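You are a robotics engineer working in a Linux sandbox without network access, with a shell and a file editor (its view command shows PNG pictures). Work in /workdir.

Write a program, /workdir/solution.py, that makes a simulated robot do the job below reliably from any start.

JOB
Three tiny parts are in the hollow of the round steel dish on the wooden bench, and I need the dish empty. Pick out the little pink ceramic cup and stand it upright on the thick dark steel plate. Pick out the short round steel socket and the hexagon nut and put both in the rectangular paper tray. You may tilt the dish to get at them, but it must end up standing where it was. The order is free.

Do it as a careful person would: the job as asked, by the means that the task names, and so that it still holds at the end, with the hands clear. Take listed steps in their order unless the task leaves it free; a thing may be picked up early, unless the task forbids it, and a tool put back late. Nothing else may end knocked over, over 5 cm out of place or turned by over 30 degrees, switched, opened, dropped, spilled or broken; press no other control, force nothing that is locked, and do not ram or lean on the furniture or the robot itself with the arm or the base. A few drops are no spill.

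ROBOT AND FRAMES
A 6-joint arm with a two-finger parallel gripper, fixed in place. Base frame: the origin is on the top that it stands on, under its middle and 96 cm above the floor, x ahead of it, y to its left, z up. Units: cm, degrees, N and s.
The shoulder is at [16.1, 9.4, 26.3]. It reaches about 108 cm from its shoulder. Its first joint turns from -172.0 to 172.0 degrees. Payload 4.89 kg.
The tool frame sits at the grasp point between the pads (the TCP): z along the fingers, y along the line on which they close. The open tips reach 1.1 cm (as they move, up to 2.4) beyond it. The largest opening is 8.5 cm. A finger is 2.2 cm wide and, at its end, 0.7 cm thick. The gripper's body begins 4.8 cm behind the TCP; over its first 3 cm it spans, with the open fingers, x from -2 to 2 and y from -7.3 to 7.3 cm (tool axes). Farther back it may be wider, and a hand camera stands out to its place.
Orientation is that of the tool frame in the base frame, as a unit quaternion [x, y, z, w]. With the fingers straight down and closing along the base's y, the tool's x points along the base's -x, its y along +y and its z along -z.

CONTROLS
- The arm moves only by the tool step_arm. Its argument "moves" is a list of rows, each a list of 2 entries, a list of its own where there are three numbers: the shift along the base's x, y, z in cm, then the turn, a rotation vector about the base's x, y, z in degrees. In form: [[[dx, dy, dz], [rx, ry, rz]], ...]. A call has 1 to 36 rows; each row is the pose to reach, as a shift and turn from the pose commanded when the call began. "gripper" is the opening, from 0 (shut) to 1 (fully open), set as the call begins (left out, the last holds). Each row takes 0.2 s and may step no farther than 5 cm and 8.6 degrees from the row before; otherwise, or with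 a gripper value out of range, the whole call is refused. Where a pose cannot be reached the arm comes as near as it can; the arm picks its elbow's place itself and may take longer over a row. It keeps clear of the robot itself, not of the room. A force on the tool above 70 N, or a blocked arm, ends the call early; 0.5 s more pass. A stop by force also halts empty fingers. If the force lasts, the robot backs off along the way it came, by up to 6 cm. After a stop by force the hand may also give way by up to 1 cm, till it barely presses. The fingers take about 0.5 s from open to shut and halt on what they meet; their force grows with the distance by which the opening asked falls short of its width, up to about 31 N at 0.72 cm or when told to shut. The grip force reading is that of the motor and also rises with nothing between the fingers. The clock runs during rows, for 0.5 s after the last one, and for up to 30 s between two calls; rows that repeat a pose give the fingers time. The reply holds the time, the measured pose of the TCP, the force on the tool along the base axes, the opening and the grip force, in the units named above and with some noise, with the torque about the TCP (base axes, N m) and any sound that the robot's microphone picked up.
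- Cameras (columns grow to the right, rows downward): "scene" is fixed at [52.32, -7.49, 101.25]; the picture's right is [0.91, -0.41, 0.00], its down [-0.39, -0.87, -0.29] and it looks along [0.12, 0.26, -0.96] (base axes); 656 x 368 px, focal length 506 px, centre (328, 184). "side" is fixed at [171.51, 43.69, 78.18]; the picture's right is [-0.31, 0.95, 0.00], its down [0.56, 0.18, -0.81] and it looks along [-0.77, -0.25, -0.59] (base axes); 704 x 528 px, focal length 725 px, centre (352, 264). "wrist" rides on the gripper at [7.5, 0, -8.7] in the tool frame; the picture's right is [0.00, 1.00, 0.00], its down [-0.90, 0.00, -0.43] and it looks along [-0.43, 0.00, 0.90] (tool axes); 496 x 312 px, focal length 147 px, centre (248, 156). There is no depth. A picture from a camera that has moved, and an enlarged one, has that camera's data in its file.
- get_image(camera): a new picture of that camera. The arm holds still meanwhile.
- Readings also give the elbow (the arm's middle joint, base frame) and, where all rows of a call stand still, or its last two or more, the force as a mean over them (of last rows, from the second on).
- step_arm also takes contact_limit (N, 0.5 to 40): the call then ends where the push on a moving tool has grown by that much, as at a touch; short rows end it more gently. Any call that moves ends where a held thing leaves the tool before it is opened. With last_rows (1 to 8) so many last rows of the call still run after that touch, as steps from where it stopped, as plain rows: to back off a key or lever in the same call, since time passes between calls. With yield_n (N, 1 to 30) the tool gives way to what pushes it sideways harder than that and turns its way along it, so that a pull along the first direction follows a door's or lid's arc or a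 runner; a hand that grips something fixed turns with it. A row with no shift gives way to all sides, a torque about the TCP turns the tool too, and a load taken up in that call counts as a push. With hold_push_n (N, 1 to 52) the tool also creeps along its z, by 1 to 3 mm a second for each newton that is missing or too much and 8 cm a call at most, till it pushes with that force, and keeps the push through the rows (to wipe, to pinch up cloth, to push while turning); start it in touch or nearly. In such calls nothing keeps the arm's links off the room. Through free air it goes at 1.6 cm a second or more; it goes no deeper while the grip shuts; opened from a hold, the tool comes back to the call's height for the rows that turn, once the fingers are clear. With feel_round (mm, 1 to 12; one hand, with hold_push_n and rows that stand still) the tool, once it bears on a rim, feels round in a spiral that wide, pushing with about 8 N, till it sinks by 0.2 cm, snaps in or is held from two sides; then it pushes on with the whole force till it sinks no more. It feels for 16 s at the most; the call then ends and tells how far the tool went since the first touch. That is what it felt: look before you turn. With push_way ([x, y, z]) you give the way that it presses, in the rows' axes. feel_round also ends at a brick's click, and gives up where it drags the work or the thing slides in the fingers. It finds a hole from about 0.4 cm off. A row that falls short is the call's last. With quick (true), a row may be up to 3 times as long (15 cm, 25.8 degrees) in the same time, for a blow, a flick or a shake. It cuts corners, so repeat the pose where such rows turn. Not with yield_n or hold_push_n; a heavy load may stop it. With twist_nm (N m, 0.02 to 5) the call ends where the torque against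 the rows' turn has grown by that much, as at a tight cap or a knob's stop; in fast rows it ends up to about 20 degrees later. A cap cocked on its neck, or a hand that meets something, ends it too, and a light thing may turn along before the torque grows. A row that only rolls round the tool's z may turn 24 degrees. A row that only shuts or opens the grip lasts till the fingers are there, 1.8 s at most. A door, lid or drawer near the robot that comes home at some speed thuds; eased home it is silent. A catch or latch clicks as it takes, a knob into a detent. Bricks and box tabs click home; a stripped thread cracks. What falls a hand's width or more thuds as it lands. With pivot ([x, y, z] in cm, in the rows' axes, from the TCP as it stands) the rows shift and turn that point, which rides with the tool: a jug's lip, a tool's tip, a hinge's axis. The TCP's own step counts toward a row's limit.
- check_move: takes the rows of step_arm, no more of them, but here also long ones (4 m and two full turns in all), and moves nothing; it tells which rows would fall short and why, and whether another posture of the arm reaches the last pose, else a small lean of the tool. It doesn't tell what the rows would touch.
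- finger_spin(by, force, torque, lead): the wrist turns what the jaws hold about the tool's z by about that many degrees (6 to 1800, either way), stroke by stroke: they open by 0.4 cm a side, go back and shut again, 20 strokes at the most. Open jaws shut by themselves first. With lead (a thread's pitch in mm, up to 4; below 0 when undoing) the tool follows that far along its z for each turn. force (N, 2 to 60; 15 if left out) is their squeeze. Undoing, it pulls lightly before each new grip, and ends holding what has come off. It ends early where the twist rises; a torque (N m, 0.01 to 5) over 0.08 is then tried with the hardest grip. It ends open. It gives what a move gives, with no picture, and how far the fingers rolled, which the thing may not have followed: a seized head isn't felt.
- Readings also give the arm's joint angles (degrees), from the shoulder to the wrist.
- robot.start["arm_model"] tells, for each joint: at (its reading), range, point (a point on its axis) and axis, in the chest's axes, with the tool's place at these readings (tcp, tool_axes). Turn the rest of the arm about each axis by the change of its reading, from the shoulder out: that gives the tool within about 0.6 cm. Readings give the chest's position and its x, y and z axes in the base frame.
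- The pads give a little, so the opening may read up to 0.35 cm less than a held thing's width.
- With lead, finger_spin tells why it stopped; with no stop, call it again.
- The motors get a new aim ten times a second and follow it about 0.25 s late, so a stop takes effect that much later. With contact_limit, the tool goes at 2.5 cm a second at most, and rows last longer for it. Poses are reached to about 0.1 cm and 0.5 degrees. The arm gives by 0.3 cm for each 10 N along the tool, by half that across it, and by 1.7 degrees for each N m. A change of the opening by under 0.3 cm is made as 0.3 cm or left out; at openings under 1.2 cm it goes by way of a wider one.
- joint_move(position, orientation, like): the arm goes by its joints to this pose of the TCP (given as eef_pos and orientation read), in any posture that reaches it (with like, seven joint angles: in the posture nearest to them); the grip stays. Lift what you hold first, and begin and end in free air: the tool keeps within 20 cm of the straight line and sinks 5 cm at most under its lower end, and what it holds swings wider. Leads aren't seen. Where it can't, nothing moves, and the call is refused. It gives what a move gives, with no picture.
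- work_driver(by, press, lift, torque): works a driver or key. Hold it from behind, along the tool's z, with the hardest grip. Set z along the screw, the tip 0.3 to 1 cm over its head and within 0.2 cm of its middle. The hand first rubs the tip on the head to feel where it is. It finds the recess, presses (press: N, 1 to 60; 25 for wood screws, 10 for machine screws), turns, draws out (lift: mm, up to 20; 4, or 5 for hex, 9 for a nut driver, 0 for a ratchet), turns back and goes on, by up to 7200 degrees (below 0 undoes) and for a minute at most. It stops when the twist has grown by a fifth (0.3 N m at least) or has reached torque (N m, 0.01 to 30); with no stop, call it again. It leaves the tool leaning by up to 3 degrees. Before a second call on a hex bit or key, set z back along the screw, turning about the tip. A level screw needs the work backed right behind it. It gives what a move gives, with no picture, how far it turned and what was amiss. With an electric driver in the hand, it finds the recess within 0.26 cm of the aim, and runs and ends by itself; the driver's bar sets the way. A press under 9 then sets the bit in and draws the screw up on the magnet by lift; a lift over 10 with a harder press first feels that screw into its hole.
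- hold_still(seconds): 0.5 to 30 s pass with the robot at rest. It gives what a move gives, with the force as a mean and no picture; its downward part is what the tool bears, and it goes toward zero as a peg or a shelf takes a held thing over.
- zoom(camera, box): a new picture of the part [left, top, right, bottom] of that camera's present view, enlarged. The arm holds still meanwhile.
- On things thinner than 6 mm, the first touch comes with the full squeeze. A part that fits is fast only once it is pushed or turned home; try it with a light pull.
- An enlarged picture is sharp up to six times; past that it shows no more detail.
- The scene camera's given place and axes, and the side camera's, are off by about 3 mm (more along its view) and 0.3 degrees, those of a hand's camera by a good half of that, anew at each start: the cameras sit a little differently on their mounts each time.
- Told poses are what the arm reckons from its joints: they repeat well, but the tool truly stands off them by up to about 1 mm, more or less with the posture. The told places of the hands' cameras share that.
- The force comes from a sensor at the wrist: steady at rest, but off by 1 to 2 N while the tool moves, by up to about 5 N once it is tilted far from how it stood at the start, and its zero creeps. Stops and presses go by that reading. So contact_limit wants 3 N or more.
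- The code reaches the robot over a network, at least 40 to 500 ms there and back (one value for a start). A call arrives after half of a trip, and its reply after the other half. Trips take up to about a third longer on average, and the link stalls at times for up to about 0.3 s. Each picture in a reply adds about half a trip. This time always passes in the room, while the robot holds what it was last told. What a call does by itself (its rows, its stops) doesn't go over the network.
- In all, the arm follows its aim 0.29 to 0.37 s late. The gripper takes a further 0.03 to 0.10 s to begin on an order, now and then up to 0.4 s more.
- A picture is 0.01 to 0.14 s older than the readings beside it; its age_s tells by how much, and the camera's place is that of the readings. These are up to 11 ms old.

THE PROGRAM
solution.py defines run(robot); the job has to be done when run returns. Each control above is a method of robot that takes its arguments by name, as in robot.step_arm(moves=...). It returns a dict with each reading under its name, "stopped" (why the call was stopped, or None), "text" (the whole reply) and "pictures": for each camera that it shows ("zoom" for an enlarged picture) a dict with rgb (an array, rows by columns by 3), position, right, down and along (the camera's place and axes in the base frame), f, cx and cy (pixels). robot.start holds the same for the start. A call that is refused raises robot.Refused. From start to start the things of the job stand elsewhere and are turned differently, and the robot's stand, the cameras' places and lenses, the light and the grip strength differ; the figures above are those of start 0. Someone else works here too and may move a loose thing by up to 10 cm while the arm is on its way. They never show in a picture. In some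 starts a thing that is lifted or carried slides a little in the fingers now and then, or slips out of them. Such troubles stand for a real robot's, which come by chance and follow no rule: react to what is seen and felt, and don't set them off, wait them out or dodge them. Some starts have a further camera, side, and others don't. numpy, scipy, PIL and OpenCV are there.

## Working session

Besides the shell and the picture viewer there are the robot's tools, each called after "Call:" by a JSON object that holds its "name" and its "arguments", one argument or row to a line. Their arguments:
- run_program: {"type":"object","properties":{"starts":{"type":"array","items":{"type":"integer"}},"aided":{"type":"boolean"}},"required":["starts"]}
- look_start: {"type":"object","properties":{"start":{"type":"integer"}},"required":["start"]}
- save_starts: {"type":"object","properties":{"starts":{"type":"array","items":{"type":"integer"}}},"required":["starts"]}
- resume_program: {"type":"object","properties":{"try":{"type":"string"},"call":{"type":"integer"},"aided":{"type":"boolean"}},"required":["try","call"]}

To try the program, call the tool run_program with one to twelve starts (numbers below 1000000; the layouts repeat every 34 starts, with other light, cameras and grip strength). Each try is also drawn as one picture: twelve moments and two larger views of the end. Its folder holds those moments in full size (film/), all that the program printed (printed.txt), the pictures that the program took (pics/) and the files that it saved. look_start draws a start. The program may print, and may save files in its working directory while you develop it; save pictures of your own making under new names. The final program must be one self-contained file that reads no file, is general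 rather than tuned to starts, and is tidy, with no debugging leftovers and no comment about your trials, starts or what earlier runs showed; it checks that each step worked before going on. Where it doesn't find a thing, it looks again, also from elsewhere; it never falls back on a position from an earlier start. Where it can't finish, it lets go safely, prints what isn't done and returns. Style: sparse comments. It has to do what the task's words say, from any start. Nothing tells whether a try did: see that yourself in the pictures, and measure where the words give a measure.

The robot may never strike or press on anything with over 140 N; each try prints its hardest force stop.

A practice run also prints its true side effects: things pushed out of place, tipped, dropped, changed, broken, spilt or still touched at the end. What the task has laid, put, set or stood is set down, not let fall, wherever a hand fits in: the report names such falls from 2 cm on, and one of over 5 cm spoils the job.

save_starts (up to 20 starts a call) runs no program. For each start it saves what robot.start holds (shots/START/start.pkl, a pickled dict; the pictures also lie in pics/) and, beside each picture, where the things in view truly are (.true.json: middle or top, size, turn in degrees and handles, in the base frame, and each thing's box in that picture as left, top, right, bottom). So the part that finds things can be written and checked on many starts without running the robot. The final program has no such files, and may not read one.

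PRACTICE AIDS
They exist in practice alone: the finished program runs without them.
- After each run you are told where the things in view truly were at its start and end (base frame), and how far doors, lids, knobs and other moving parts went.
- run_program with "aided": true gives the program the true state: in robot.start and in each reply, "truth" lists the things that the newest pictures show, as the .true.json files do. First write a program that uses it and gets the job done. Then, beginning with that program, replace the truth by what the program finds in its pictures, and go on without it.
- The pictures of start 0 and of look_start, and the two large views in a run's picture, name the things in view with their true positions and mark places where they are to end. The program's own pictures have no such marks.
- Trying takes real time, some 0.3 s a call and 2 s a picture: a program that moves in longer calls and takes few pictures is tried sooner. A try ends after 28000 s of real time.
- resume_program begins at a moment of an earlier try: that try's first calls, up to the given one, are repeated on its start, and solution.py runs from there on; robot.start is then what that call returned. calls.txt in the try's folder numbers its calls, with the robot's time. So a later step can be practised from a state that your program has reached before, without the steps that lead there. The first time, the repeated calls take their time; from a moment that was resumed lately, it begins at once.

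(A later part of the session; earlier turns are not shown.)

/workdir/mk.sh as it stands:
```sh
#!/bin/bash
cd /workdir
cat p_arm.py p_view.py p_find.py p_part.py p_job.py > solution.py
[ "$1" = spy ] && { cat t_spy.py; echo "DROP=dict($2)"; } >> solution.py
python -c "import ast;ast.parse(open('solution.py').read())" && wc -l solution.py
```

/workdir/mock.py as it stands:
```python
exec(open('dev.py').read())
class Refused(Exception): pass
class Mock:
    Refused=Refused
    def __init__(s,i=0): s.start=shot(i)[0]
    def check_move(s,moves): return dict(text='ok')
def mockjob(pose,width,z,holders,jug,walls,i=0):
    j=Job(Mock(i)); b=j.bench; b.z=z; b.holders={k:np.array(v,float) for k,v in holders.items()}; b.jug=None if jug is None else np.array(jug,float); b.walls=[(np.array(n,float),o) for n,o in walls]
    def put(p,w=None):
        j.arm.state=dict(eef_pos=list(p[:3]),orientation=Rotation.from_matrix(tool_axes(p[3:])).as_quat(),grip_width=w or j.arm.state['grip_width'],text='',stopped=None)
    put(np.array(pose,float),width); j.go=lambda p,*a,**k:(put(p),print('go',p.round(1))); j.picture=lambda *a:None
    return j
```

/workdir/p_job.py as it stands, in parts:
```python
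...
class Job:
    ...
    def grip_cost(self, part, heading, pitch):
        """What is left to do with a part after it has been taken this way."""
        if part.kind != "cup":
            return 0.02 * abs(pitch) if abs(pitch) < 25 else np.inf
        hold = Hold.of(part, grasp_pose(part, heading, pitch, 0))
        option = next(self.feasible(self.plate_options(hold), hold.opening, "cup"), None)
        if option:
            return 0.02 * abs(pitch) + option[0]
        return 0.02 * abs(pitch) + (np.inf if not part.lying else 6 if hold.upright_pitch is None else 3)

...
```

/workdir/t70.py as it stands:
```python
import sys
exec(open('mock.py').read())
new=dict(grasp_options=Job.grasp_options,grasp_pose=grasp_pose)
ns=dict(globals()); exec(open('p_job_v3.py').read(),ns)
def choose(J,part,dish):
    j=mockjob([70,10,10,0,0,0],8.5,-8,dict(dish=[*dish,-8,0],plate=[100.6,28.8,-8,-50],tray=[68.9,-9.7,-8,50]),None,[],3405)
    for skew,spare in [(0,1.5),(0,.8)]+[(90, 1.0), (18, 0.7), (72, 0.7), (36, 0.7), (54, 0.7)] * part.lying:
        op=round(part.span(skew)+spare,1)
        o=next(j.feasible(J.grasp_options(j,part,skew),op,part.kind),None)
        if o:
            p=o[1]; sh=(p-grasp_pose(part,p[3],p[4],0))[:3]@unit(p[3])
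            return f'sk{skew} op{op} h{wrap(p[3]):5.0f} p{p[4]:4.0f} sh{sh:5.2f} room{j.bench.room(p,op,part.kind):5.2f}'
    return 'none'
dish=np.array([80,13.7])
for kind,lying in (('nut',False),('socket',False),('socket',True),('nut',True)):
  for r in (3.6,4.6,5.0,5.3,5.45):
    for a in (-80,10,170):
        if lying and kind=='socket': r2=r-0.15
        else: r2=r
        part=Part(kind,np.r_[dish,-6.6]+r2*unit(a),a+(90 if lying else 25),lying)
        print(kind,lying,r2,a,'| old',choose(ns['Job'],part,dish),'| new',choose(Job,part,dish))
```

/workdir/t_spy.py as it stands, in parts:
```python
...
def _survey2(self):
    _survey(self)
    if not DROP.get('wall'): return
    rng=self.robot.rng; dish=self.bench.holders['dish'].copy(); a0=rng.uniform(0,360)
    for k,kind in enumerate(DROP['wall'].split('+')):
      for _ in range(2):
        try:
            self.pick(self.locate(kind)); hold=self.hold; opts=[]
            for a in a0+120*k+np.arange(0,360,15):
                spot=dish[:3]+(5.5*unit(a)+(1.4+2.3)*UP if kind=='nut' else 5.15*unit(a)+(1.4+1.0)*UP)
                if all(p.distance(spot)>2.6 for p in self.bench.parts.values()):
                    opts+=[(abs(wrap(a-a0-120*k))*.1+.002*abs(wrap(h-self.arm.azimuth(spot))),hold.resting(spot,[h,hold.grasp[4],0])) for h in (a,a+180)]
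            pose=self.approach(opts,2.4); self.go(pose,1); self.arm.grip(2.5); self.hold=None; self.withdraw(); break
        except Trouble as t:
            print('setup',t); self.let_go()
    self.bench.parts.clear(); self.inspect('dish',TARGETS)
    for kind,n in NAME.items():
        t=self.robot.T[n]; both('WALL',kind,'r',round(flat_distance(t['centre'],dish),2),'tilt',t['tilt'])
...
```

```bash
cd /workdir && sed -i 's/return 0.02 \* abs(pitch) if abs(pitch) < 25 else np.inf/return 0.04 * abs(pitch) if abs(pitch) < 25 else np.inf/' p_job.py && grep -n "abs(pitch) < 25" p_job.py && OMP_NUM_THREADS=1 python t70.py | cut -d'|' -f1,3 | awk 'NR%3==1' && sed -i "s/5.5\*unit(a)+(1.4+2.3)\*UP/5.65*unit(a)+(1.4+2.6)*UP/" t_spy.py && ./mk.sh spy "wall='nut'"
```

```text
498:            return 0.04 * abs(pitch) if abs(pitch) < 25 else np.inf
nut False 3.6 -80 | new sk0 op3.3 h   95 p   0 sh 0.00 room 0.88
nut False 4.6 -80 | new sk0 op3.3 h   95 p   0 sh 0.60 room 0.49
nut False 5.0 -80 | new sk0 op3.3 h   95 p   0 sh 0.60 room 0.12
nut False 5.3 -80 | new sk0 op3.3 h   95 p  -8 sh 0.60 room-0.09
nut False 5.45 -80 | new sk0 op2.6 h   95 p  -8 sh 0.60 room-0.12
socket False 3.6 -80 | new sk0 op3.3 h  -75 p   0 sh 0.00 room 0.92
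socket False 4.6 -80 | new sk0 op3.3 h  -75 p   0 sh-0.60 room 0.53
socket False 5.0 -80 | new sk0 op3.3 h  -75 p   0 sh-0.60 room 0.16
socket False 5.3 -80 | new sk0 op3.3 h  -75 p   0 sh-0.60 room-0.12
socket False 5.45 -80 | new sk0 op3.3 h  -75 p  -8 sh-0.60 room-0.15
socket True 3.45 -80 | new sk0 op3.3 h   10 p   0 sh 0.00 room-0.07
socket True 4.449999999999999 -80 | new sk90 op3.7 h  -80 p   0 sh-0.60 room 0.74
socket True 4.85 -80 | new sk90 op3.7 h  -80 p   0 sh-0.60 room 0.38
socket True 5.1499999999999995 -80 | new sk90 op3.7 h  -80 p   0 sh-0.60 room 0.11
socket True 5.3 -80 | new sk90 op3.7 h  -80 p   0 sh-0.60 room-0.03
nut True 3.6 -80 | new sk0 op2.6 h   10 p   0 sh 0.00 room 0.11
nut True 4.6 -80 | new sk90 op1.7 h  -80 p   0 sh-0.60 room 0.92
nut True 5.0 -80 | new sk90 op1.7 h  -80 p   0 sh-0.60 room 0.54
nut True 5.3 -80 | new sk90 op1.7 h  -80 p   0 sh-0.60 room 0.25
nut True 5.45 -80 | new sk90 op1.7 h  -80 p   0 sh-0.60 room 0.10
1367 solution.py
```

Call:
{"name": "run_program", "arguments": {
  "starts": [3405,3408,3411,3414,3416,3418,3419,3421,3423,3424,3426,3429],
  "aided": true
}}

```text
start 3405: the program ran to its end; ended at 288 s after 161 calls; force stops 0; side effects: none; picture: runs/057_start3405/film.png
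truly, at the start (base frame, cm): ceramic nozzle middle [77.0, 15.7, -4.2], turned 0.0 degrees; thick steel plate middle [100.6, 28.8, -7.4], turned -50.0 degrees; socket middle [83.0, 13.7, -5.2], turned 0.0 degrees; paper tray middle [68.9, -9.7, -5.5], turned 50.0 degrees; nut middle [78.0, 10.7, -6.2], turned 0.0 degrees
truly, at the end (base frame, cm): ceramic nozzle middle [98.7, 27.1, -4.4], turned 36.0 degrees; thick steel plate middle [100.6, 28.8, -7.4], turned -50.0 degrees; socket middle [68.7, -9.8, -6.2], turned 12.0 degrees; paper tray middle [68.9, -9.7, -5.5], turned 50.0 degrees; nut middle [65.9, -10.3, -7.2], turned -101.0 degrees; steel parts dish middle [80.0, 13.7, -5.9], turned 0.0 degrees; right fitting bench drawer middle [87.8, 14.6, -21.9], slid to 0.0 (shut 0.0, open 38.5)
truly, parts that move: right fitting bench drawer slides from 0 (shut) to 385 (open) mm: 0 at the start, 0 to 0 on the way, 0 at the end
picked nut [58.  0.] [0.02 0.   2.13]
WALL cup r 3.52 tilt 0
WALL socket r 3.11 tilt 0
WALL nut r 5.08 tilt 0
picked cup [-20.  16.] [0.01 0.   0.78]
picked socket [-24.   0.] [-0.02  0.    1.36]
picked nut [67. -0.] [-0.56  0.    2.14]
dish moved 0.01
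Done.

start 3408: the program ran to its end; ended at 824 s after 529 calls; force stops 0; side effects: none; picture: runs/057_start3408/film.png
truly, at the start (base frame, cm): ceramic nozzle middle [72.0, 17.0, -4.2], turned 0.0 degrees; thick steel plate middle [100.5, 27.0, -7.4], turned 141.0 degrees; socket middle [78.0, 15.0, -5.2], turned 0.0 degrees; paper tray middle [51.0, 7.3, -5.5], turned -98.0 degrees; nut middle [73.0, 12.0, -6.2], turned 0.0 degrees; steel parts dish middle [75.0, 15.0, -5.9], turned 0.0 degrees
truly, at the end (base frame, cm): ceramic nozzle middle [98.9, 25.0, -4.4], turned 27.0 degrees; thick steel plate middle [100.5, 27.0, -7.4], turned 141.0 degrees; socket middle [49.0, 7.4, -6.2], turned 31.0 degrees; paper tray middle [51.0, 7.3, -5.5], turned -98.0 degrees; nut middle [52.5, 6.6, -6.8], turned 82.0 degrees; steel parts dish middle [75.0, 15.0, -5.9], turned 0.0 degrees
picked nut [56.  0.] [0.04 0.   2.13]
WALL cup r 3.6 tilt 0
WALL socket r 3.03 tilt 0
WALL nut r 4.97 tilt 0
MOVED nut [74.4, 19.9, -6.2] -> [76.6, 17.7, -6.2] tilt 0 in _pick2/pick/close_in tcp [71.91, 16.96, -3.46]
picked cup [-10.  16.] [0.09 0.   0.74]
picked socket [-37.   0.] [0.   0.   1.39]
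picked nut [49.  0.] [-0.    0.    2.11]
SLIDE nut put/approach [-0.04  0.04  2.13] [-7.16  2.87  8.44] at [71.1, 17.4, -5.8] tilt 90 w 0.0
The nut: it slipped from the fingers.
picked nut [-17.  -0.] [0.59 0.   1.64]
dish moved 0.01
Done.

start 3411: the program ran to its end; ended at 315 s after 177 calls; force stops 0; side effects: none; picture: runs/057_start3411/film.png
truly, at the start (base frame, cm): ceramic nozzle middle [85.7, 22.0, -4.2], turned 0.0 degrees; thick steel plate middle [102.6, 22.9, -7.4], turned 94.0 degrees; socket middle [91.7, 20.0, -5.2], turned 0.0 degrees; paper tray middle [57.3, 5.5, -5.5], turned 166.0 degrees; nut middle [86.7, 17.0, -6.2], turned 0.0 degrees
truly, at the end (base frame, cm): ceramic nozzle middle [100.2, 22.8, -4.4], turned 14.0 degrees; thick steel plate middle [102.6, 22.9, -7.4], turned 94.0 degrees; socket middle [56.7, 3.8, -6.2], turned 67.0 degrees; paper tray middle [57.3, 5.5, -5.5], turned 166.0 degrees; nut middle [57.7, 7.2, -7.2], turned 18.0 degrees; steel parts dish middle [88.7, 20.0, -5.9], turned 0.0 degrees; right fitting bench drawer middle [82.8, 14.6, -21.9], slid to 0.0 (shut 0.0, open 38.5)
truly, parts that move: right fitting bench drawer slides from 0 (shut) to 385 (open) mm: 0 at the start, 0 to 0 on the way, 0 at the end
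picked nut [63.  0.] [0.1  0.   2.13]
WALL cup r 3.56 tilt 0
WALL socket r 3.02 tilt 0
WALL nut r 5.1 tilt 0
picked cup [ 0. 16.] [0.06 0.   0.74]
picked socket [10. -0.] [0.   0.   1.36]
MOVED nut [83.7, 19.0, -6.2] -> [89.9, 18.0, -6.2] tilt 0 in _pick2/pick/close_in tcp [84.32, 19.2, -1.81]
The nut: it is not seen where it was.
picked nut [6. 0.] [0.02 0.   2.2 ]
dish moved 0.01
Done.

start 3414: the program ran to its end; ended at 457 s after 241 calls; force stops 0; side effects: none; picture: runs/057_start3414/film.png
truly, at the start (base frame, cm): ceramic nozzle middle [22.0, -26.4, 3.8], turned -90.0 degrees; thick steel plate middle [31.2, -50.4, 0.6], turned 67.0 degrees; socket middle [20.0, -32.4, 2.8], turned -90.0 degrees; paper tray middle [31.8, 1.1, 2.5], turned -180.0 degrees; nut middle [17.0, -27.4, 1.8], turned -90.0 degrees
truly, at the end (base frame, cm): ceramic nozzle middle [33.5, -51.3, 3.6], turned -61.0 degrees; thick steel plate middle [31.2, -50.4, 0.6], turned 67.0 degrees; socket middle [29.4, 1.3, 1.2], turned -146.0 degrees; paper tray middle [32.0, 1.2, 2.5], turned -179.0 degrees; nut middle [34.3, 1.3, 0.8], turned -59.0 degrees; steel parts dish middle [20.0, -29.4, 2.1], turned -90.0 degrees
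truly, parts that move: right fitting bench drawer slides from 0 (shut) to 385 (open) mm: 0 at the start, 0 to 0 on the way, 0 at the end
picked nut [-28.  -8.] [-0.04  0.    2.3 ]
WALL cup r 3.43 tilt 0
WALL socket r 3.23 tilt 0
WALL nut r 4.78 tilt 0
picked cup [-90.   0.] [0.58 0.   0.53]
picked socket [-70.   0.] [0.02 0.   1.38]
SLIDE socket put/approach [-0.12  0.    1.38] [-1.22 -4.84  9.91] at [29.9, -18.6, 0.8] tilt 90 w 0.0
The socket: it slipped from the fingers.
picked socket [-9. -0.] [0.32 0.   1.65]
SLIDE socket put/approach [ 0.12 -0.05  1.71] [-4.63  2.14  9.25] at [35.9, -12.0, 0.9] tilt 93 w 0.0
The socket: it slipped from the fingers.
picked socket [-94.  -0.] [-0.04  0.    1.54]
picked nut [-88.  -8.] [0.53 0.   2.4 ]
dish moved 0.04
Done.

start 3416: the program ran to its end; ended at 302 s after 165 calls; force stops 0; side effects: none; picture: runs/057_start3416/film.png
truly, at the start (base frame, cm): ceramic nozzle middle [81.2, 22.0, -4.2], turned 0.0 degrees; thick steel plate middle [102.8, 21.5, -7.4], turned -88.0 degrees; socket middle [87.2, 20.0, -5.2], turned 0.0 degrees; paper tray middle [53.2, 13.4, -5.5], turned 21.0 degrees; nut middle [82.2, 17.0, -6.2], turned 0.0 degrees
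truly, at the end (base frame, cm): ceramic nozzle middle [100.3, 21.3, -4.4], turned 32.0 degrees; thick steel plate middle [102.8, 21.5, -7.4], turned -88.0 degrees; socket middle [52.5, 15.2, -6.2], turned -86.0 degrees; paper tray middle [53.2, 13.4, -5.5], turned 21.0 degrees; nut middle [53.9, 11.6, -7.2], turned 111.0 degrees; steel parts dish middle [84.2, 20.0, -5.9], turned 0.0 degrees
picked nut [59.  0.] [-0.02  0.    2.11]
WALL cup r 3.56 tilt 0
WALL socket r 3.13 tilt 0
WALL nut r 5.0 tilt 0
picked cup [-20.  16.] [0.09 0.   0.75]
MOVED nut [85.1, 24.8, -6.2] -> [81.2, 19.4, -6.2] tilt 0 in _pick2/pick/close_in tcp [87.09, 19.9, -3.88]
picked socket [19. -0.] [0.02 0.   1.36]
picked nut [-1. -0.] [0.04 0.   2.15]
dish moved 0.03
Done.

start 3418: the program ran to its end; ended at 357 s after 186 calls; force stops 0; side effects: none; picture: runs/057_start3418/film.png
truly, at the start (base frame, cm): ceramic nozzle middle [61.2, -17.0, 3.8], turned -180.0 degrees; thick steel plate middle [19.4, -27.6, 0.6], turned -161.0 degrees; socket middle [55.2, -15.0, 2.8], turned -180.0 degrees; paper tray middle [78.5, -15.0, 2.5], turned -28.0 degrees; nut middle [60.2, -12.0, 1.8], turned -180.0 degrees; measuring jug middle [23.3, -10.6, 7.3], turned 0.0 degrees
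truly, at the end (base frame, cm): ceramic nozzle middle [20.3, -30.1, 3.6], turned 174.0 degrees; thick steel plate middle [19.4, -27.6, 0.6], turned -161.0 degrees; socket middle [80.5, -15.8, 1.8], turned 162.0 degrees; paper tray middle [78.5, -15.0, 2.5], turned -28.0 degrees; nut middle [76.4, -13.9, 0.8], turned 91.0 degrees; steel parts dish middle [58.2, -15.0, 2.1], turned -180.0 degrees
truly, parts that move: right fitting bench drawer slides from 0 (shut) to 385 (open) mm: 0 at the start, 0 to 0 on the way, 0 at the end
setup it slipped from the fingers
picked nut [68. -0.] [-0.6   0.    2.09]
WALL cup r 3.6 tilt 0
WALL socket r 3.09 tilt 0
WALL nut r 4.05 tilt 0
picked cup [-60. -16.] [-0.05  0.    0.79]
picked socket [-21.  -0.] [0.02 0.   2.19]
picked nut [ 3. -0.] [-0.64  0.    2.08]
dish moved 0.08
Done.

start 3419: the program ran to its end; ended at 373 s after 177 calls; force stops 0; side effects: none; picture: runs/057_start3419/film.png
truly, at the start (base frame, cm): ceramic nozzle middle [72.0, 15.6, -4.2], turned 0.0 degrees; thick steel plate middle [95.1, 27.5, -7.4], turned -23.0 degrees; socket middle [78.0, 13.6, -5.2], turned 0.0 degrees; paper tray middle [65.0, -6.0, -5.5], turned 155.0 degrees; nut middle [73.0, 10.6, -6.2], turned 0.0 degrees
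truly, at the end (base frame, cm): ceramic nozzle middle [92.8, 25.8, -4.4], turned 47.0 degrees; thick steel plate middle [95.1, 27.5, -7.4], turned -23.0 degrees; socket middle [65.6, -4.4, -6.2], turned 53.0 degrees; paper tray middle [65.0, -6.0, -5.5], turned 155.0 degrees; nut middle [64.2, -7.9, -7.2], turned 5.0 degrees; steel parts dish middle [75.0, 13.6, -5.9], turned 0.0 degrees; right fitting bench drawer middle [82.8, 14.6, -21.9], slid to 0.0 (shut 0.0, open 38.5)
truly, parts that move: right fitting bench drawer slides from 0 (shut) to 385 (open) mm: 0 at the start, 0 to 0 on the way, 0 at the end
picked nut [63. -0.] [0.   0.   2.25]
WALL cup r 3.71 tilt 0
WALL socket r 2.86 tilt 0
WALL nut r 5.41 tilt 0
picked cup [-30.  -0.] [-0.04  0.    0.46]
picked socket [12.  0.] [-0.01  0.    1.35]
MOVED nut [71.9, 9.3, -6.2] -> [74.9, 14.1, -6.2] tilt 0 in _pick2/pick/close_in tcp [72.43, 9.88, -1.81]
The nut: it is not seen where it was.
picked nut [38. -0.] [-0.02  0.    2.27]
dish moved 0.05
Done.

start 3421: the program ran to its end; ended at 316 s after 181 calls; force stops 0; side effects: none; picture: runs/057_start3421/film.png
truly, at the start (base frame, cm): ceramic nozzle middle [77.2, 22.0, -4.2], turned 0.0 degrees; thick steel plate middle [103.6, 31.4, -7.4], turned -39.0 degrees; socket middle [83.2, 20.0, -5.2], turned 0.0 degrees; paper tray middle [72.0, 1.4, -5.5], turned 94.0 degrees; nut middle [78.2, 17.0, -6.2], turned 0.0 degrees
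truly, at the end (base frame, cm): ceramic nozzle middle [101.7, 28.9, -4.4], turned 29.0 degrees; thick steel plate middle [103.6, 31.4, -7.4], turned -39.0 degrees; socket middle [73.6, 1.3, -6.2], turned -9.0 degrees; paper tray middle [72.0, 1.4, -5.5], turned 94.0 degrees; nut middle [72.1, -0.9, -7.2], turned 33.0 degrees; steel parts dish middle [80.2, 20.0, -5.9], turned 0.0 degrees; measuring jug middle [115.1, 15.6, -0.7], turned 180.0 degrees
picked nut [56.  0.] [-0.03  0.    2.22]
WALL cup r 3.58 tilt 0
WALL socket r 3.06 tilt 0
WALL nut r 5.18 tilt 0
picked cup [-10.  24.] [0.02 0.   0.79]
MOVED socket [83.2, 20.0, -5.2] -> [78.2, 18.9, -5.2] tilt 0 in _pick2/pick/close_in tcp [83.01, 19.99, 0.21]
The socket: it is not seen where it was.
picked socket [16. -0.] [-0.03  0.    1.34]
picked nut [97.  0.] [-0.63  0.    2.19]
dish moved 0.0
Done.

start 3423: the program ran to its end; ended at 309 s after 161 calls; force stops 0; side effects: none; picture: runs/057_start3423/film.png
truly, at the start (base frame, cm): ceramic nozzle middle [43.4, -12.2, 3.8], turned -45.0 degrees; thick steel plate middle [45.5, -37.2, 0.6], turned -151.0 degrees; socket middle [46.2, -17.9, 2.8], turned -45.0 degrees; paper tray middle [30.6, 10.5, 2.5], turned 120.0 degrees; nut middle [40.5, -16.5, 1.8], turned -45.0 degrees; measuring jug middle [65.7, -43.6, 7.3], turned 135.0 degrees; bench grinder plug middle [45.1, -78.0, 22.0], turned 135.0 degrees; steel parts dish middle [44.1, -15.8, 2.1], turned -45.0 degrees
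truly, at the end (base frame, cm): ceramic nozzle middle [46.7, -39.3, 3.6], turned -10.0 degrees; thick steel plate middle [45.5, -37.2, 0.6], turned -151.0 degrees; socket middle [31.6, 11.4, 1.8], turned 13.0 degrees; paper tray middle [30.6, 10.5, 2.5], turned 120.0 degrees; nut middle [27.6, 11.9, 0.8], turned -42.0 degrees; steel parts dish middle [44.0, -15.8, 2.1], turned -45.0 degrees; right fitting bench drawer middle [33.5, -12.8, -13.9], slid to 0.0 (shut 0.0, open 38.5)
truly, parts that move: right fitting bench drawer slides from 0 (shut) to 385 (open) mm: 0 at the start, 0 to 0 on the way, 0 at the end; left fitting bench drawer slides from 0 (shut) to 385 (open) mm: 0 at the start, 0 to 0 on the way, 0 at the end
picked nut [14. -0.] [0.04 0.   2.16]
WALL cup r 3.45 tilt 0
WALL socket r 3.24 tilt 0
WALL nut r 4.64 tilt 0
picked cup [-80.   0.] [-0.01  0.    0.5 ]
picked socket [-26.   0.] [-0.04  0.    1.41]
picked nut [ 2. -0.] [0.6  0.   2.23]
dish moved 0.01
Done.

start 3424: the program ran to its end; ended at 300 s after 177 calls; force stops 0; side effects: none; picture: runs/057_start3424/film.png
truly, at the start (base frame, cm): ceramic nozzle middle [72.0, 13.2, -4.2], turned 0.0 degrees; thick steel plate middle [93.6, 26.2, -7.4], turned -87.0 degrees; socket middle [78.0, 11.2, -5.2], turned 0.0 degrees; paper tray middle [46.2, -7.2, -5.5], turned -74.0 degrees; nut middle [73.0, 8.2, -6.2], turned 0.0 degrees
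truly, at the end (base frame, cm): ceramic nozzle middle [91.3, 26.2, -4.4], turned 51.0 degrees; thick steel plate middle [93.6, 26.2, -7.4], turned -87.0 degrees; socket middle [44.4, -7.9, -6.2], turned 10.0 degrees; paper tray middle [46.2, -7.2, -5.5], turned -74.0 degrees; nut middle [48.0, -6.8, -7.2], turned -44.0 degrees; steel parts dish middle [75.0, 11.2, -5.9], turned 0.0 degrees
picked nut [59. -0.] [-0.03  0.    2.17]
WALL cup r 3.51 tilt 0
WALL socket r 3.07 tilt 0
WALL nut r 5.14 tilt 0
picked cup [-40.  -0.] [0.03 0.   0.49]
MOVED socket [78.0, 11.2, -5.2] -> [72.8, 11.2, -5.2] tilt 0 in _pick2/pick/close_in tcp [77.9, 11.23, 0.4]
The socket: it is not seen where it was.
picked socket [5. 0.] [0.05 0.   1.33]
picked nut [101.  -0.] [-0.56  0.    2.16]
dish moved 0.02
Done.

start 3426: the program ran to its end; ended at 300 s after 161 calls; force stops 0; side effects: none; picture: runs/057_start3426/film.png
truly, at the start (base frame, cm): ceramic nozzle middle [82.1, 22.0, -4.2], turned 0.0 degrees; thick steel plate middle [105.1, 25.0, -7.4], turned 90.0 degrees; socket middle [88.1, 20.0, -5.2], turned 0.0 degrees; paper tray middle [60.2, -3.5, -5.5], turned 4.0 degrees; nut middle [83.1, 17.0, -6.2], turned 0.0 degrees
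truly, at the end (base frame, cm): ceramic nozzle middle [102.8, 25.1, -4.4], turned 14.0 degrees; thick steel plate middle [105.1, 25.0, -7.4], turned 90.0 degrees; socket middle [60.1, -5.5, -6.2], turned -97.0 degrees; paper tray middle [60.2, -3.5, -5.5], turned 4.0 degrees; nut middle [60.0, -1.7, -7.2], turned -145.0 degrees; steel parts dish middle [85.1, 20.0, -5.9], turned 0.0 degrees
picked nut [60. -0.] [-0.04  0.    2.11]
WALL cup r 3.63 tilt 0
WALL socket r 2.98 tilt 0
WALL nut r 5.02 tilt 0
picked cup [ 0. 24.] [0.08 0.   0.79]
picked socket [11. -0.] [0.   0.   1.34]
picked nut [ 8. -0.] [0.58 0.   2.13]
dish moved 0.01
Done.

start 3429: the program ran to its end; ended at 269 s after 162 calls; force stops 0; side effects: none; picture: runs/057_start3429/film.png
truly, at the start (base frame, cm): ceramic nozzle middle [41.6, -10.4, 3.8], turned -45.0 degrees; thick steel plate middle [52.8, -27.1, 0.6], turned 61.0 degrees; socket middle [44.4, -16.1, 2.8], turned -45.0 degrees; paper tray middle [28.9, 10.3, 2.5], turned 73.0 degrees; nut middle [38.8, -14.7, 1.8], turned -45.0 degrees; steel parts dish middle [42.3, -14.0, 2.1], turned -45.0 degrees
truly, at the end (base frame, cm): ceramic nozzle middle [55.1, -28.2, 3.6], turned -15.0 degrees; thick steel plate middle [52.8, -27.1, 0.6], turned 61.0 degrees; socket middle [30.2, 9.6, 1.8], turned -36.0 degrees; paper tray middle [28.9, 10.3, 2.5], turned 73.0 degrees; nut middle [27.2, 10.7, 0.8], turned -76.0 degrees; steel parts dish middle [42.3, -14.0, 2.1], turned -45.0 degrees
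picked nut [ 8. -0.] [0.02 0.   2.2 ]
WALL cup r 3.68 tilt 0
WALL socket r 2.93 tilt 0
WALL nut r 4.57 tilt 0
picked cup [-60.  -0.] [-0.04  0.    0.55]
picked socket [-23.   0.] [-0.01  0.    1.33]
picked nut [42.  0.] [-0.6   0.    2.23]
dish moved 0.03
Done.
```

```bash
cd /workdir && awk '/SLIDE nut/{f=1} f' runs/057_start3408/trace.txt | grep -E "candidates|inspect|scan|picked" | cut -c1-260 | (head -14; echo ...; tail -16)
```

```text
136 261.6 locate/inspect/look/approach [79.27, 11.79, 6.36] [12.  0. -0.] [-0.6, 0.2, -0.1] 8.52    
137 pic 35 locate/inspect/look
139 264.7 locate/inspect/look/approach [77.59, 19.57, 6.48] [12.  0. -0.] [-0.1, 0.0, 0.1] 8.52    
140 pic 36 locate/inspect/look
   > candidates ['nut'] ['nut(0.15 [71.1  17.51 -6.5 ] y-2 U)', 'nut(0.06 [71.66 19.27 -6.5 ] y4 U)', 'nut(0.36 [71.14 17.39 -6.5 ] y162 L)', 'nut(0.09 [71.66 19.77 -6.5 ] y115 L)'] 1.0s
   > inspect ['dish'] {'nut': 'nut(0.36 [71.14 17.39 -6.5 ] y162 L)'} 2.4s
picked nut [-17.  -0.] [0.59 0.   1.64]
162 305.4 inspect/look/approach [55.03, 3.91, 6.4] [9. 0. 0.] [-0.3, 0.4, -0.3] 8.52    
163 pic 40 inspect/look
165 309.3 inspect/look/approach [53.75, 11.72, 6.4] [ 9. -0. -0.] [-0.1, 0.1, 0.2] 8.52    
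166 pic 41 inspect/look
   > candidates ['nut'] ['nut(0.24 [49.09  7.54 -7.5 ] y-8 U)', 'nut(0.16 [52.74  6.44 -7.5 ] y12 U)', 'nut(0.16 [48.86  7.31 -7.5 ] y18 L)', 'nut(0.20 [52.46  6.62 -7.5 ] y-7 L)'] 0.8s
   > candidates ['socket'] ['socket(0.42 [49.05  7.4  -7.5 ] y1 U)', 'socket(0.12 [47.68  6.35 -7.5 ] y4 U)', 'socket(0.21 [49.6   7.42 -7.5 ] y7 L)', 'socket(0.25 [48.43  7.31 -7.5 ] y2 L)'] 1.0s
168 315.4 inspect/look/approach [58.45, 8.38, 5.03] [  9. -12.   0.] [-0.6, 0.1, 0.2] 8.52    
...
517 pic 158 check/inspect/look
519 804.8 check/inspect/look/approach [100.53, 31.05, 9.5] [16. 20. -0.] [1.4, -0.1, 0.2] 8.52    
520 pic 159 check/inspect/look
   > candidates ['cup'] ['cup(0.49 [98.99 25.06 -6.7 ] y0 U)', 'cup(0.07 [98.21 24.3  -6.7 ] y0 U)', 'cup(0.11 [98.98 25.14 -6.7 ] y32 L)', 'cup(0.10 [99.24 25.28 -6.7 ] y220 L)', 'cup(0.10 [100.33  24.61  -6.7 ] y338 L)', 'cup(0.08 [100.17  24.55  -6.7 ] y518
   > inspect ['plate'] {'cup': 'cup(0.49 [98.99 25.06 -6.7 ] y0 U)'} 5.3s
522 814.0 check/inspect/look/approach [53.79, 11.69, 6.44] [9. 0. 0.] [0.6, 0.1, 0.2] 8.52    
523 pic 160 check/inspect/look
525 817.4 check/inspect/look/approach [55.05, 4.09, 6.35] [ 9. -0.  0.] [0.4, 0.8, 0.3] 8.52    
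526 pic 161 check/inspect/look
   > candidates ['nut'] ['nut(0.30 [49.06  7.36 -7.5 ] y32 U)', 'nut(0.18 [52.7   6.45 -7.5 ] y23 U)', 'nut(0.16 [48.67  7.28 -7.5 ] y12 L)', 'nut(0.23 [52.47  6.62 -7.5 ] y174 L)'] 1.0s
   > candidates ['socket'] ['socket(0.46 [49.05  7.41 -7.5 ] y1 U)', 'socket(0.11 [47.71  6.31 -7.5 ] y47 U)', 'socket(0.23 [49.57  7.43 -7.5 ] y-2 L)', 'socket(0.24 [48.41  7.34 -7.5 ] y-2 L)'] 0.9s
528 823.0 check/inspect/look/approach [58.36, 8.5, 5.03] [  9. -12.  -0.] [-0.2, -0.5, 0.3] 8.52    
529 pic 162 check/inspect/look
   > candidates ['nut'] ['nut(0.33 [49.06  7.35 -7.5 ] y-8 U)', 'nut(0.18 [52.6   6.49 -7.5 ] y25 U)', 'nut(0.16 [48.67  7.28 -7.5 ] y12 L)', 'nut(0.27 [52.51  6.69 -7.5 ] y-5 L)'] 1.4s
   > candidates ['socket'] ['socket(0.53 [49.07  7.36 -7.5 ] y0 U)', 'socket(0.15 [52.69  6.24 -7.5 ] y-13 U)', 'socket(0.23 [48.49  7.5  -7.5 ] y170 L)', 'socket(0.23 [49.57  7.44 -7.5 ] y-1 L)'] 1.2s
   > inspect ['tray'] {'socket': 'socket(0.53 [49.07  7.36 -7.5 ] y0 U)', 'nut': 'nut(0.27 [52.51  6.69 -7.5 ] y-5 L)'} 8.0s
```

```bash
cd /workdir && ./mk.sh && cp solution.py final_v4.py && md5sum solution.py && awk 'length>120' solution.py | wc -l && grep -n -i -E "truth|spy|pickle|open\(" solution.py; diff final_v3.py solution.py
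```

```text
1250 solution.py
c7c790846bfe682107561ed5f6f7c381  solution.py
0
1167:            self.lower_and_open(pose[2] - 2)
1171:    def lower_and_open(self, lowest):
1197:                    self.lower_and_open(self.bench.z)
709a710,715
> def pad_cover(part, pitch):
>     """From where to where the pads cover the part at its mid-height, measured from their lowest corner."""
>     tilt, bite = np.radians(abs(pitch)) + 1e-6, 0.88 * part.rise
>     return np.array([0, min(bite / np.sin(tilt), 2.2) / np.cos(tilt)]) - bite * np.tan(tilt)
> 
> 
711,716c717,719
<     """The pads' lowest corner stays just off the ground, and their overlap is centred on the part."""
<     gap, tilt = 0.15 + 0.12 * part.rise, np.radians(abs(pitch)) + 1e-6
<     bite = part.rise + 0.15 - gap
<     ahead = min(bite / np.sin(tilt), 2.2) / np.cos(tilt) / 2 - bite * np.tan(tilt)
<     side = 1 if pitch >= 0 else -1
<     corner = part.foot + gap * UP + (shift - side * ahead) * unit(heading)
---
>     """The pads' lowest corner stays just off the ground, and their cover is centred on the part."""
>     gap, side = 0.15 + 0.12 * part.rise, 1 if pitch >= 0 else -1
>     corner = part.foot + gap * UP + (shift - side * pad_cover(part, pitch).mean()) * unit(heading)
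1064c1067
<             return 0.02 * abs(pitch) if abs(pitch) < 25 else np.inf
---
>             return 0.04 * abs(pitch) if abs(pitch) < 25 else np.inf
1072c1075
<         out, costs = self.arm.azimuth(part.foot), {}
---
>         out, costs, shifts = self.arm.azimuth(part.foot), {}, np.arange(-4, 5) * 0.3
1076d1078
<             shifts = np.arange(-4, 5) * 0.3
1078c1080
<             turns, pitches, shifts = range(0, 360, 10), (0, 8, 16, 24, 31, 37, 42, -8, -16), np.arange(-3, 4) * 0.3
---
>             turns, pitches = range(0, 360, 10), (0, 8, 16, 24, 31, 37, 42, -8, -16)
1087c1089,1092
<             for shift in shifts if cost < np.inf else ():
---
>             # Pads that don't reach past the part's middle squeeze it out, unless they lie along its side.
>             play = np.ptp(pad_cover(part, pitch)) / 2 - 0.35
>             play += part.lying * (half_length(part.kind) - 0.33) * unit(skew)[0]
>             for shift in shifts[abs(shifts) <= play] if cost < np.inf else ():
1105a1111
>             self.snags.append(grasp)
1208a1215
>             self.bench.mirages.clear()
```

Call:
{"name": "run_program", "arguments": {
  "starts": [5100,5101,5102,5103,5104,5105,5106,5107,5108,5109,5110,5111]
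}}

```text
start 5100: the program ran to its end; ended at 234 s after 146 calls; force stops 0; side effects: none; picture: runs/058_start5100/film.png
truly, at the start (base frame, cm): ceramic nozzle middle [80.0, 22.0, -4.2], turned 0.0 degrees; thick steel plate middle [99.6, 21.0, -7.4], turned -114.0 degrees; socket middle [86.0, 20.0, -5.2], turned 0.0 degrees; paper tray middle [54.4, 13.0, -5.5], turned -35.0 degrees; nut middle [81.0, 17.0, -6.2], turned 0.0 degrees
truly, at the end (base frame, cm): ceramic nozzle middle [97.2, 22.0, -4.4], turned 44.0 degrees; thick steel plate middle [99.6, 21.0, -7.4], turned -114.0 degrees; socket middle [55.6, 14.3, -6.2], turned -4.0 degrees; paper tray middle [54.4, 13.0, -5.5], turned -35.0 degrees; nut middle [53.4, 11.5, -7.2], turned -5.0 degrees; steel parts dish middle [83.0, 20.0, -5.9], turned 0.0 degrees
The socket: it is not seen where it was.
Done.

start 5101: the program ran to its end; ended at 227 s after 132 calls; force stops 0; side effects: none; picture: runs/058_start5101/film.png
truly, at the start (base frame, cm): ceramic nozzle middle [72.0, 25.7, -4.2], turned 0.0 degrees; thick steel plate middle [94.1, 5.3, -7.4], turned -163.0 degrees; socket middle [78.0, 23.7, -5.2], turned 0.0 degrees; paper tray middle [65.6, -2.4, -5.5], turned -128.0 degrees; nut middle [73.0, 20.7, -6.2], turned 0.0 degrees
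truly, at the end (base frame, cm): ceramic nozzle middle [94.8, 2.9, -4.4], turned 33.0 degrees; thick steel plate middle [94.1, 5.3, -7.4], turned -163.0 degrees; socket middle [64.0, -1.3, -6.2], turned -56.0 degrees; paper tray middle [65.6, -2.4, -5.5], turned -128.0 degrees; nut middle [66.9, -3.5, -7.2], turned -99.0 degrees; steel parts dish middle [75.0, 23.7, -5.9], turned 0.0 degrees
Done.

start 5102: the program ran to its end; ended at 225 s after 136 calls; force stops 0; side effects: none; picture: runs/058_start5102/film.png
truly, at the start (base frame, cm): ceramic nozzle middle [85.1, 17.0, -4.2], turned 0.0 degrees; thick steel plate middle [105.4, 12.6, -7.4], turned -93.0 degrees; socket middle [91.1, 15.0, -5.2], turned 0.0 degrees; paper tray middle [54.6, 18.4, -5.5], turned -139.0 degrees; nut middle [86.1, 12.0, -6.2], turned 0.0 degrees
truly, at the end (base frame, cm): ceramic nozzle middle [102.9, 12.8, -4.4], turned 27.0 degrees; thick steel plate middle [105.4, 12.6, -7.4], turned -93.0 degrees; socket middle [53.3, 19.8, -6.2], turned -61.0 degrees; paper tray middle [54.6, 18.4, -5.5], turned -139.0 degrees; nut middle [55.7, 16.9, -7.2], turned -108.0 degrees; steel parts dish middle [88.1, 15.0, -5.9], turned 0.0 degrees; right fitting bench drawer middle [82.8, 9.6, -21.9], slid to 0.0 (shut 0.0, open 38.5)
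truly, parts that move: right fitting bench drawer slides from 0 (shut) to 385 (open) mm: 0 at the start, 0 to 0 on the way, 0 at the end
Done.

start 5103: the program ran to its end; ended at 228 s after 140 calls; force stops 0; side effects: none; picture: runs/058_start5103/film.png
truly, at the start (base frame, cm): ceramic nozzle middle [72.0, 3.8, -4.2], turned 0.0 degrees; thick steel plate middle [102.5, 11.9, -7.4], turned 18.0 degrees; socket middle [78.0, 1.8, -5.2], turned 0.0 degrees; paper tray middle [55.5, -11.4, -5.5], turned -17.0 degrees; nut middle [73.0, -1.2, -6.2], turned 0.0 degrees; steel parts dish middle [75.0, 1.8, -5.9], turned 0.0 degrees
truly, at the end (base frame, cm): ceramic nozzle middle [100.4, 8.5, -4.4], turned 36.0 degrees; thick steel plate middle [102.5, 11.9, -7.4], turned 18.0 degrees; socket middle [55.7, -10.1, -6.2], turned 75.0 degrees; paper tray middle [55.5, -11.4, -5.5], turned -17.0 degrees; nut middle [55.2, -13.2, -7.2], turned 13.0 degrees; steel parts dish middle [75.0, 1.8, -5.9], turned 0.0 degrees
Done.

start 5104: the program ran to its end; ended at 236 s after 146 calls; force stops 0; side effects: none; picture: runs/058_start5104/film.png
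truly, at the start (base frame, cm): ceramic nozzle middle [72.0, 0.3, -4.2], turned 0.0 degrees; thick steel plate middle [109.6, 11.5, -7.4], turned 40.0 degrees; socket middle [78.0, -1.7, -5.2], turned 0.0 degrees; paper tray middle [49.0, -14.0, -5.5], turned 157.0 degrees; nut middle [73.0, -4.7, -6.2], turned 0.0 degrees; steel parts dish middle [75.0, -1.7, -5.9], turned 0.0 degrees
truly, at the end (base frame, cm): ceramic nozzle middle [105.5, 11.5, -4.4], turned 37.0 degrees; thick steel plate middle [109.6, 11.5, -7.4], turned 40.0 degrees; socket middle [47.9, -15.6, -6.2], turned 57.0 degrees; paper tray middle [49.0, -14.0, -5.5], turned 157.0 degrees; nut middle [49.6, -12.4, -7.2], turned 8.0 degrees; steel parts dish middle [75.0, -1.7, -5.9], turned 0.0 degrees
truly, parts that move: right fitting bench drawer slides from 0 (shut) to 385 (open) mm: 0 at the start, 0 to 0 on the way, 0 at the end
The socket: it is not seen where it was.
Done.

start 5105: the program ran to its end; ended at 208 s after 132 calls; force stops 0; side effects: none; picture: runs/058_start5105/film.png
truly, at the start (base frame, cm): ceramic nozzle middle [77.0, 15.7, -4.2], turned 0.0 degrees; thick steel plate middle [100.6, 28.8, -7.4], turned -50.0 degrees; socket middle [83.0, 13.7, -5.2], turned 0.0 degrees; paper tray middle [68.9, -9.7, -5.5], turned 50.0 degrees; nut middle [78.0, 10.7, -6.2], turned 0.0 degrees
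truly, at the end (base frame, cm): ceramic nozzle middle [98.8, 27.1, -4.4], turned 36.0 degrees; thick steel plate middle [100.6, 28.8, -7.4], turned -50.0 degrees; socket middle [68.8, -9.6, -6.2], turned -17.0 degrees; paper tray middle [69.0, -9.3, -5.5], turned 50.0 degrees; nut middle [70.4, -7.4, -7.2], turned -40.0 degrees; steel parts dish middle [80.0, 13.7, -5.9], turned 0.0 degrees; right fitting bench drawer middle [87.8, 14.6, -21.9], slid to 0.0 (shut 0.0, open 38.5); measuring jug middle [115.0, 9.3, -0.7], turned 180.0 degrees
truly, parts that move: right fitting bench drawer slides from 0 (shut) to 385 (open) mm: 0 at the start, 0 to 0 on the way, 0 at the end
Done.

start 5106: the program ran to its end; ended at 205 s after 132 calls; force stops 0; side effects: none; picture: runs/058_start5106/film.png
truly, at the start (base frame, cm): ceramic nozzle middle [91.0, 12.0, -4.2], turned 0.0 degrees; thick steel plate middle [109.4, 7.7, -7.4], turned -92.0 degrees; socket middle [97.0, 10.0, -5.2], turned 0.0 degrees; paper tray middle [55.0, 0.9, -5.5], turned -98.0 degrees; nut middle [92.0, 7.0, -6.2], turned 0.0 degrees
truly, at the end (base frame, cm): ceramic nozzle middle [106.8, 7.9, -4.4], turned 35.0 degrees; thick steel plate middle [109.4, 7.7, -7.4], turned -92.0 degrees; socket middle [52.9, 1.1, -6.2], turned -17.0 degrees; paper tray middle [55.0, 0.9, -5.5], turned -97.0 degrees; nut middle [56.6, 0.7, -7.2], turned -68.0 degrees; steel parts dish middle [94.0, 10.0, -5.9], turned 0.0 degrees
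Done.

start 5107: the program ran to its end; ended at 224 s after 146 calls; force stops 0; side effects: none; picture: runs/058_start5107/film.png
truly, at the start (base frame, cm): ceramic nozzle middle [77.0, 4.6, -4.2], turned 0.0 degrees; thick steel plate middle [89.5, 21.7, -7.4], turned 170.0 degrees; socket middle [83.0, 2.6, -5.2], turned 0.0 degrees; paper tray middle [57.4, -1.5, -5.5], turned -37.0 degrees; nut middle [78.0, -0.4, -6.2], turned 0.0 degrees
truly, at the end (base frame, cm): ceramic nozzle middle [89.9, 24.1, -4.4], turned 47.0 degrees; thick steel plate middle [89.5, 21.7, -7.4], turned 170.0 degrees; socket middle [56.0, -2.8, -6.2], turned 44.0 degrees; paper tray middle [57.4, -1.5, -5.5], turned -37.0 degrees; nut middle [58.4, -0.1, -7.2], turned 52.0 degrees; steel parts dish middle [80.0, 2.6, -5.9], turned 0.0 degrees
The nut: it is not seen where it was.
Done.

start 5108: the program ran to its end; ended at 232 s after 151 calls; force stops 0; side effects: none; picture: runs/058_start5108/film.png
truly, at the start (base frame, cm): ceramic nozzle middle [72.0, 17.0, -4.2], turned 0.0 degrees; thick steel plate middle [100.5, 27.0, -7.4], turned 141.0 degrees; socket middle [78.0, 15.0, -5.2], turned 0.0 degrees; paper tray middle [51.0, 7.3, -5.5], turned -98.0 degrees; nut middle [73.0, 12.0, -6.2], turned 0.0 degrees; steel parts dish middle [75.0, 15.0, -5.9], turned 0.0 degrees
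truly, at the end (base frame, cm): ceramic nozzle middle [96.6, 26.9, -4.4], turned 48.0 degrees; thick steel plate middle [100.5, 27.0, -7.4], turned 141.0 degrees; socket middle [52.5, 7.0, -6.2], turned -19.0 degrees; paper tray middle [51.0, 7.3, -5.5], turned -98.0 degrees; nut middle [49.0, 7.6, -7.2], turned -68.0 degrees; steel parts dish middle [75.0, 15.0, -5.9], turned 0.0 degrees
The nut: it slipped from the fingers.
Done.

start 5109: the program ran to its end; ended at 268 s after 146 calls; force stops 0; side effects: none; picture: runs/058_start5109/film.png
truly, at the start (base frame, cm): ceramic nozzle middle [82.3, 12.0, -4.2], turned 0.0 degrees; thick steel plate middle [109.5, 18.1, -7.4], turned -177.0 degrees; socket middle [88.3, 10.0, -5.2], turned 0.0 degrees; paper tray middle [47.9, -5.2, -5.5], turned 126.0 degrees; nut middle [83.3, 7.0, -6.2], turned 0.0 degrees; steel parts dish middle [85.3, 10.0, -5.9], turned 0.0 degrees
truly, at the end (base frame, cm): ceramic nozzle middle [105.2, 15.2, -4.4], turned 40.0 degrees; thick steel plate middle [109.5, 18.1, -7.4], turned -177.0 degrees; socket middle [49.1, -4.2, -6.2], turned 57.0 degrees; paper tray middle [47.9, -5.2, -5.5], turned 126.0 degrees; nut middle [46.4, -6.3, -7.2], turned -24.0 degrees; steel parts dish middle [85.3, 10.0, -5.9], turned 0.0 degrees; right fitting bench drawer middle [82.8, 4.6, -21.9], slid to 0.0 (shut 0.0, open 38.5)
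truly, parts that move: right fitting bench drawer slides from 0 (shut) to 385 (open) mm: 0 at the start, 0 to 0 on the way, 0 at the end
The socket: it is not seen where it was.
Done.

start 5110: the program ran to its end; ended at 198 s after 132 calls; force stops 0; side effects: none; picture: runs/058_start5110/film.png
truly, at the start (base frame, cm): ceramic nozzle middle [41.4, -10.3, 3.8], turned -45.0 degrees; thick steel plate middle [56.8, -25.3, 0.6], turned -124.0 degrees; socket middle [44.2, -16.0, 2.8], turned -45.0 degrees; paper tray middle [37.2, 7.7, 2.5], turned -100.0 degrees; nut middle [38.6, -14.6, 1.8], turned -45.0 degrees
truly, at the end (base frame, cm): ceramic nozzle middle [58.8, -26.7, 3.6], turned 5.0 degrees; thick steel plate middle [56.8, -25.3, 0.6], turned -124.0 degrees; socket middle [35.3, 7.7, 1.8], turned -22.0 degrees; paper tray middle [37.2, 7.7, 2.5], turned -100.0 degrees; nut middle [38.9, 7.4, 0.8], turned -70.0 degrees; steel parts dish middle [42.1, -13.9, 2.1], turned -45.0 degrees
Done.

start 5111: the program ran to its end; ended at 206 s after 132 calls; force stops 0; side effects: none; picture: runs/058_start5111/film.png
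truly, at the start (base frame, cm): ceramic nozzle middle [85.7, 22.0, -4.2], turned 0.0 degrees; thick steel plate middle [102.6, 22.9, -7.4], turned 94.0 degrees; socket middle [91.7, 20.0, -5.2], turned 0.0 degrees; paper tray middle [57.3, 5.5, -5.5], turned 166.0 degrees; nut middle [86.7, 17.0, -6.2], turned 0.0 degrees
truly, at the end (base frame, cm): ceramic nozzle middle [100.1, 22.7, -4.4], turned 33.0 degrees; thick steel plate middle [102.6, 22.9, -7.4], turned 94.0 degrees; socket middle [57.4, 7.2, -6.2], turned 67.0 degrees; paper tray middle [57.3, 5.5, -5.5], turned 166.0 degrees; nut middle [56.7, 3.7, -7.2], turned 17.0 degrees; steel parts dish middle [88.7, 20.0, -5.9], turned 0.0 degrees
Done.
```

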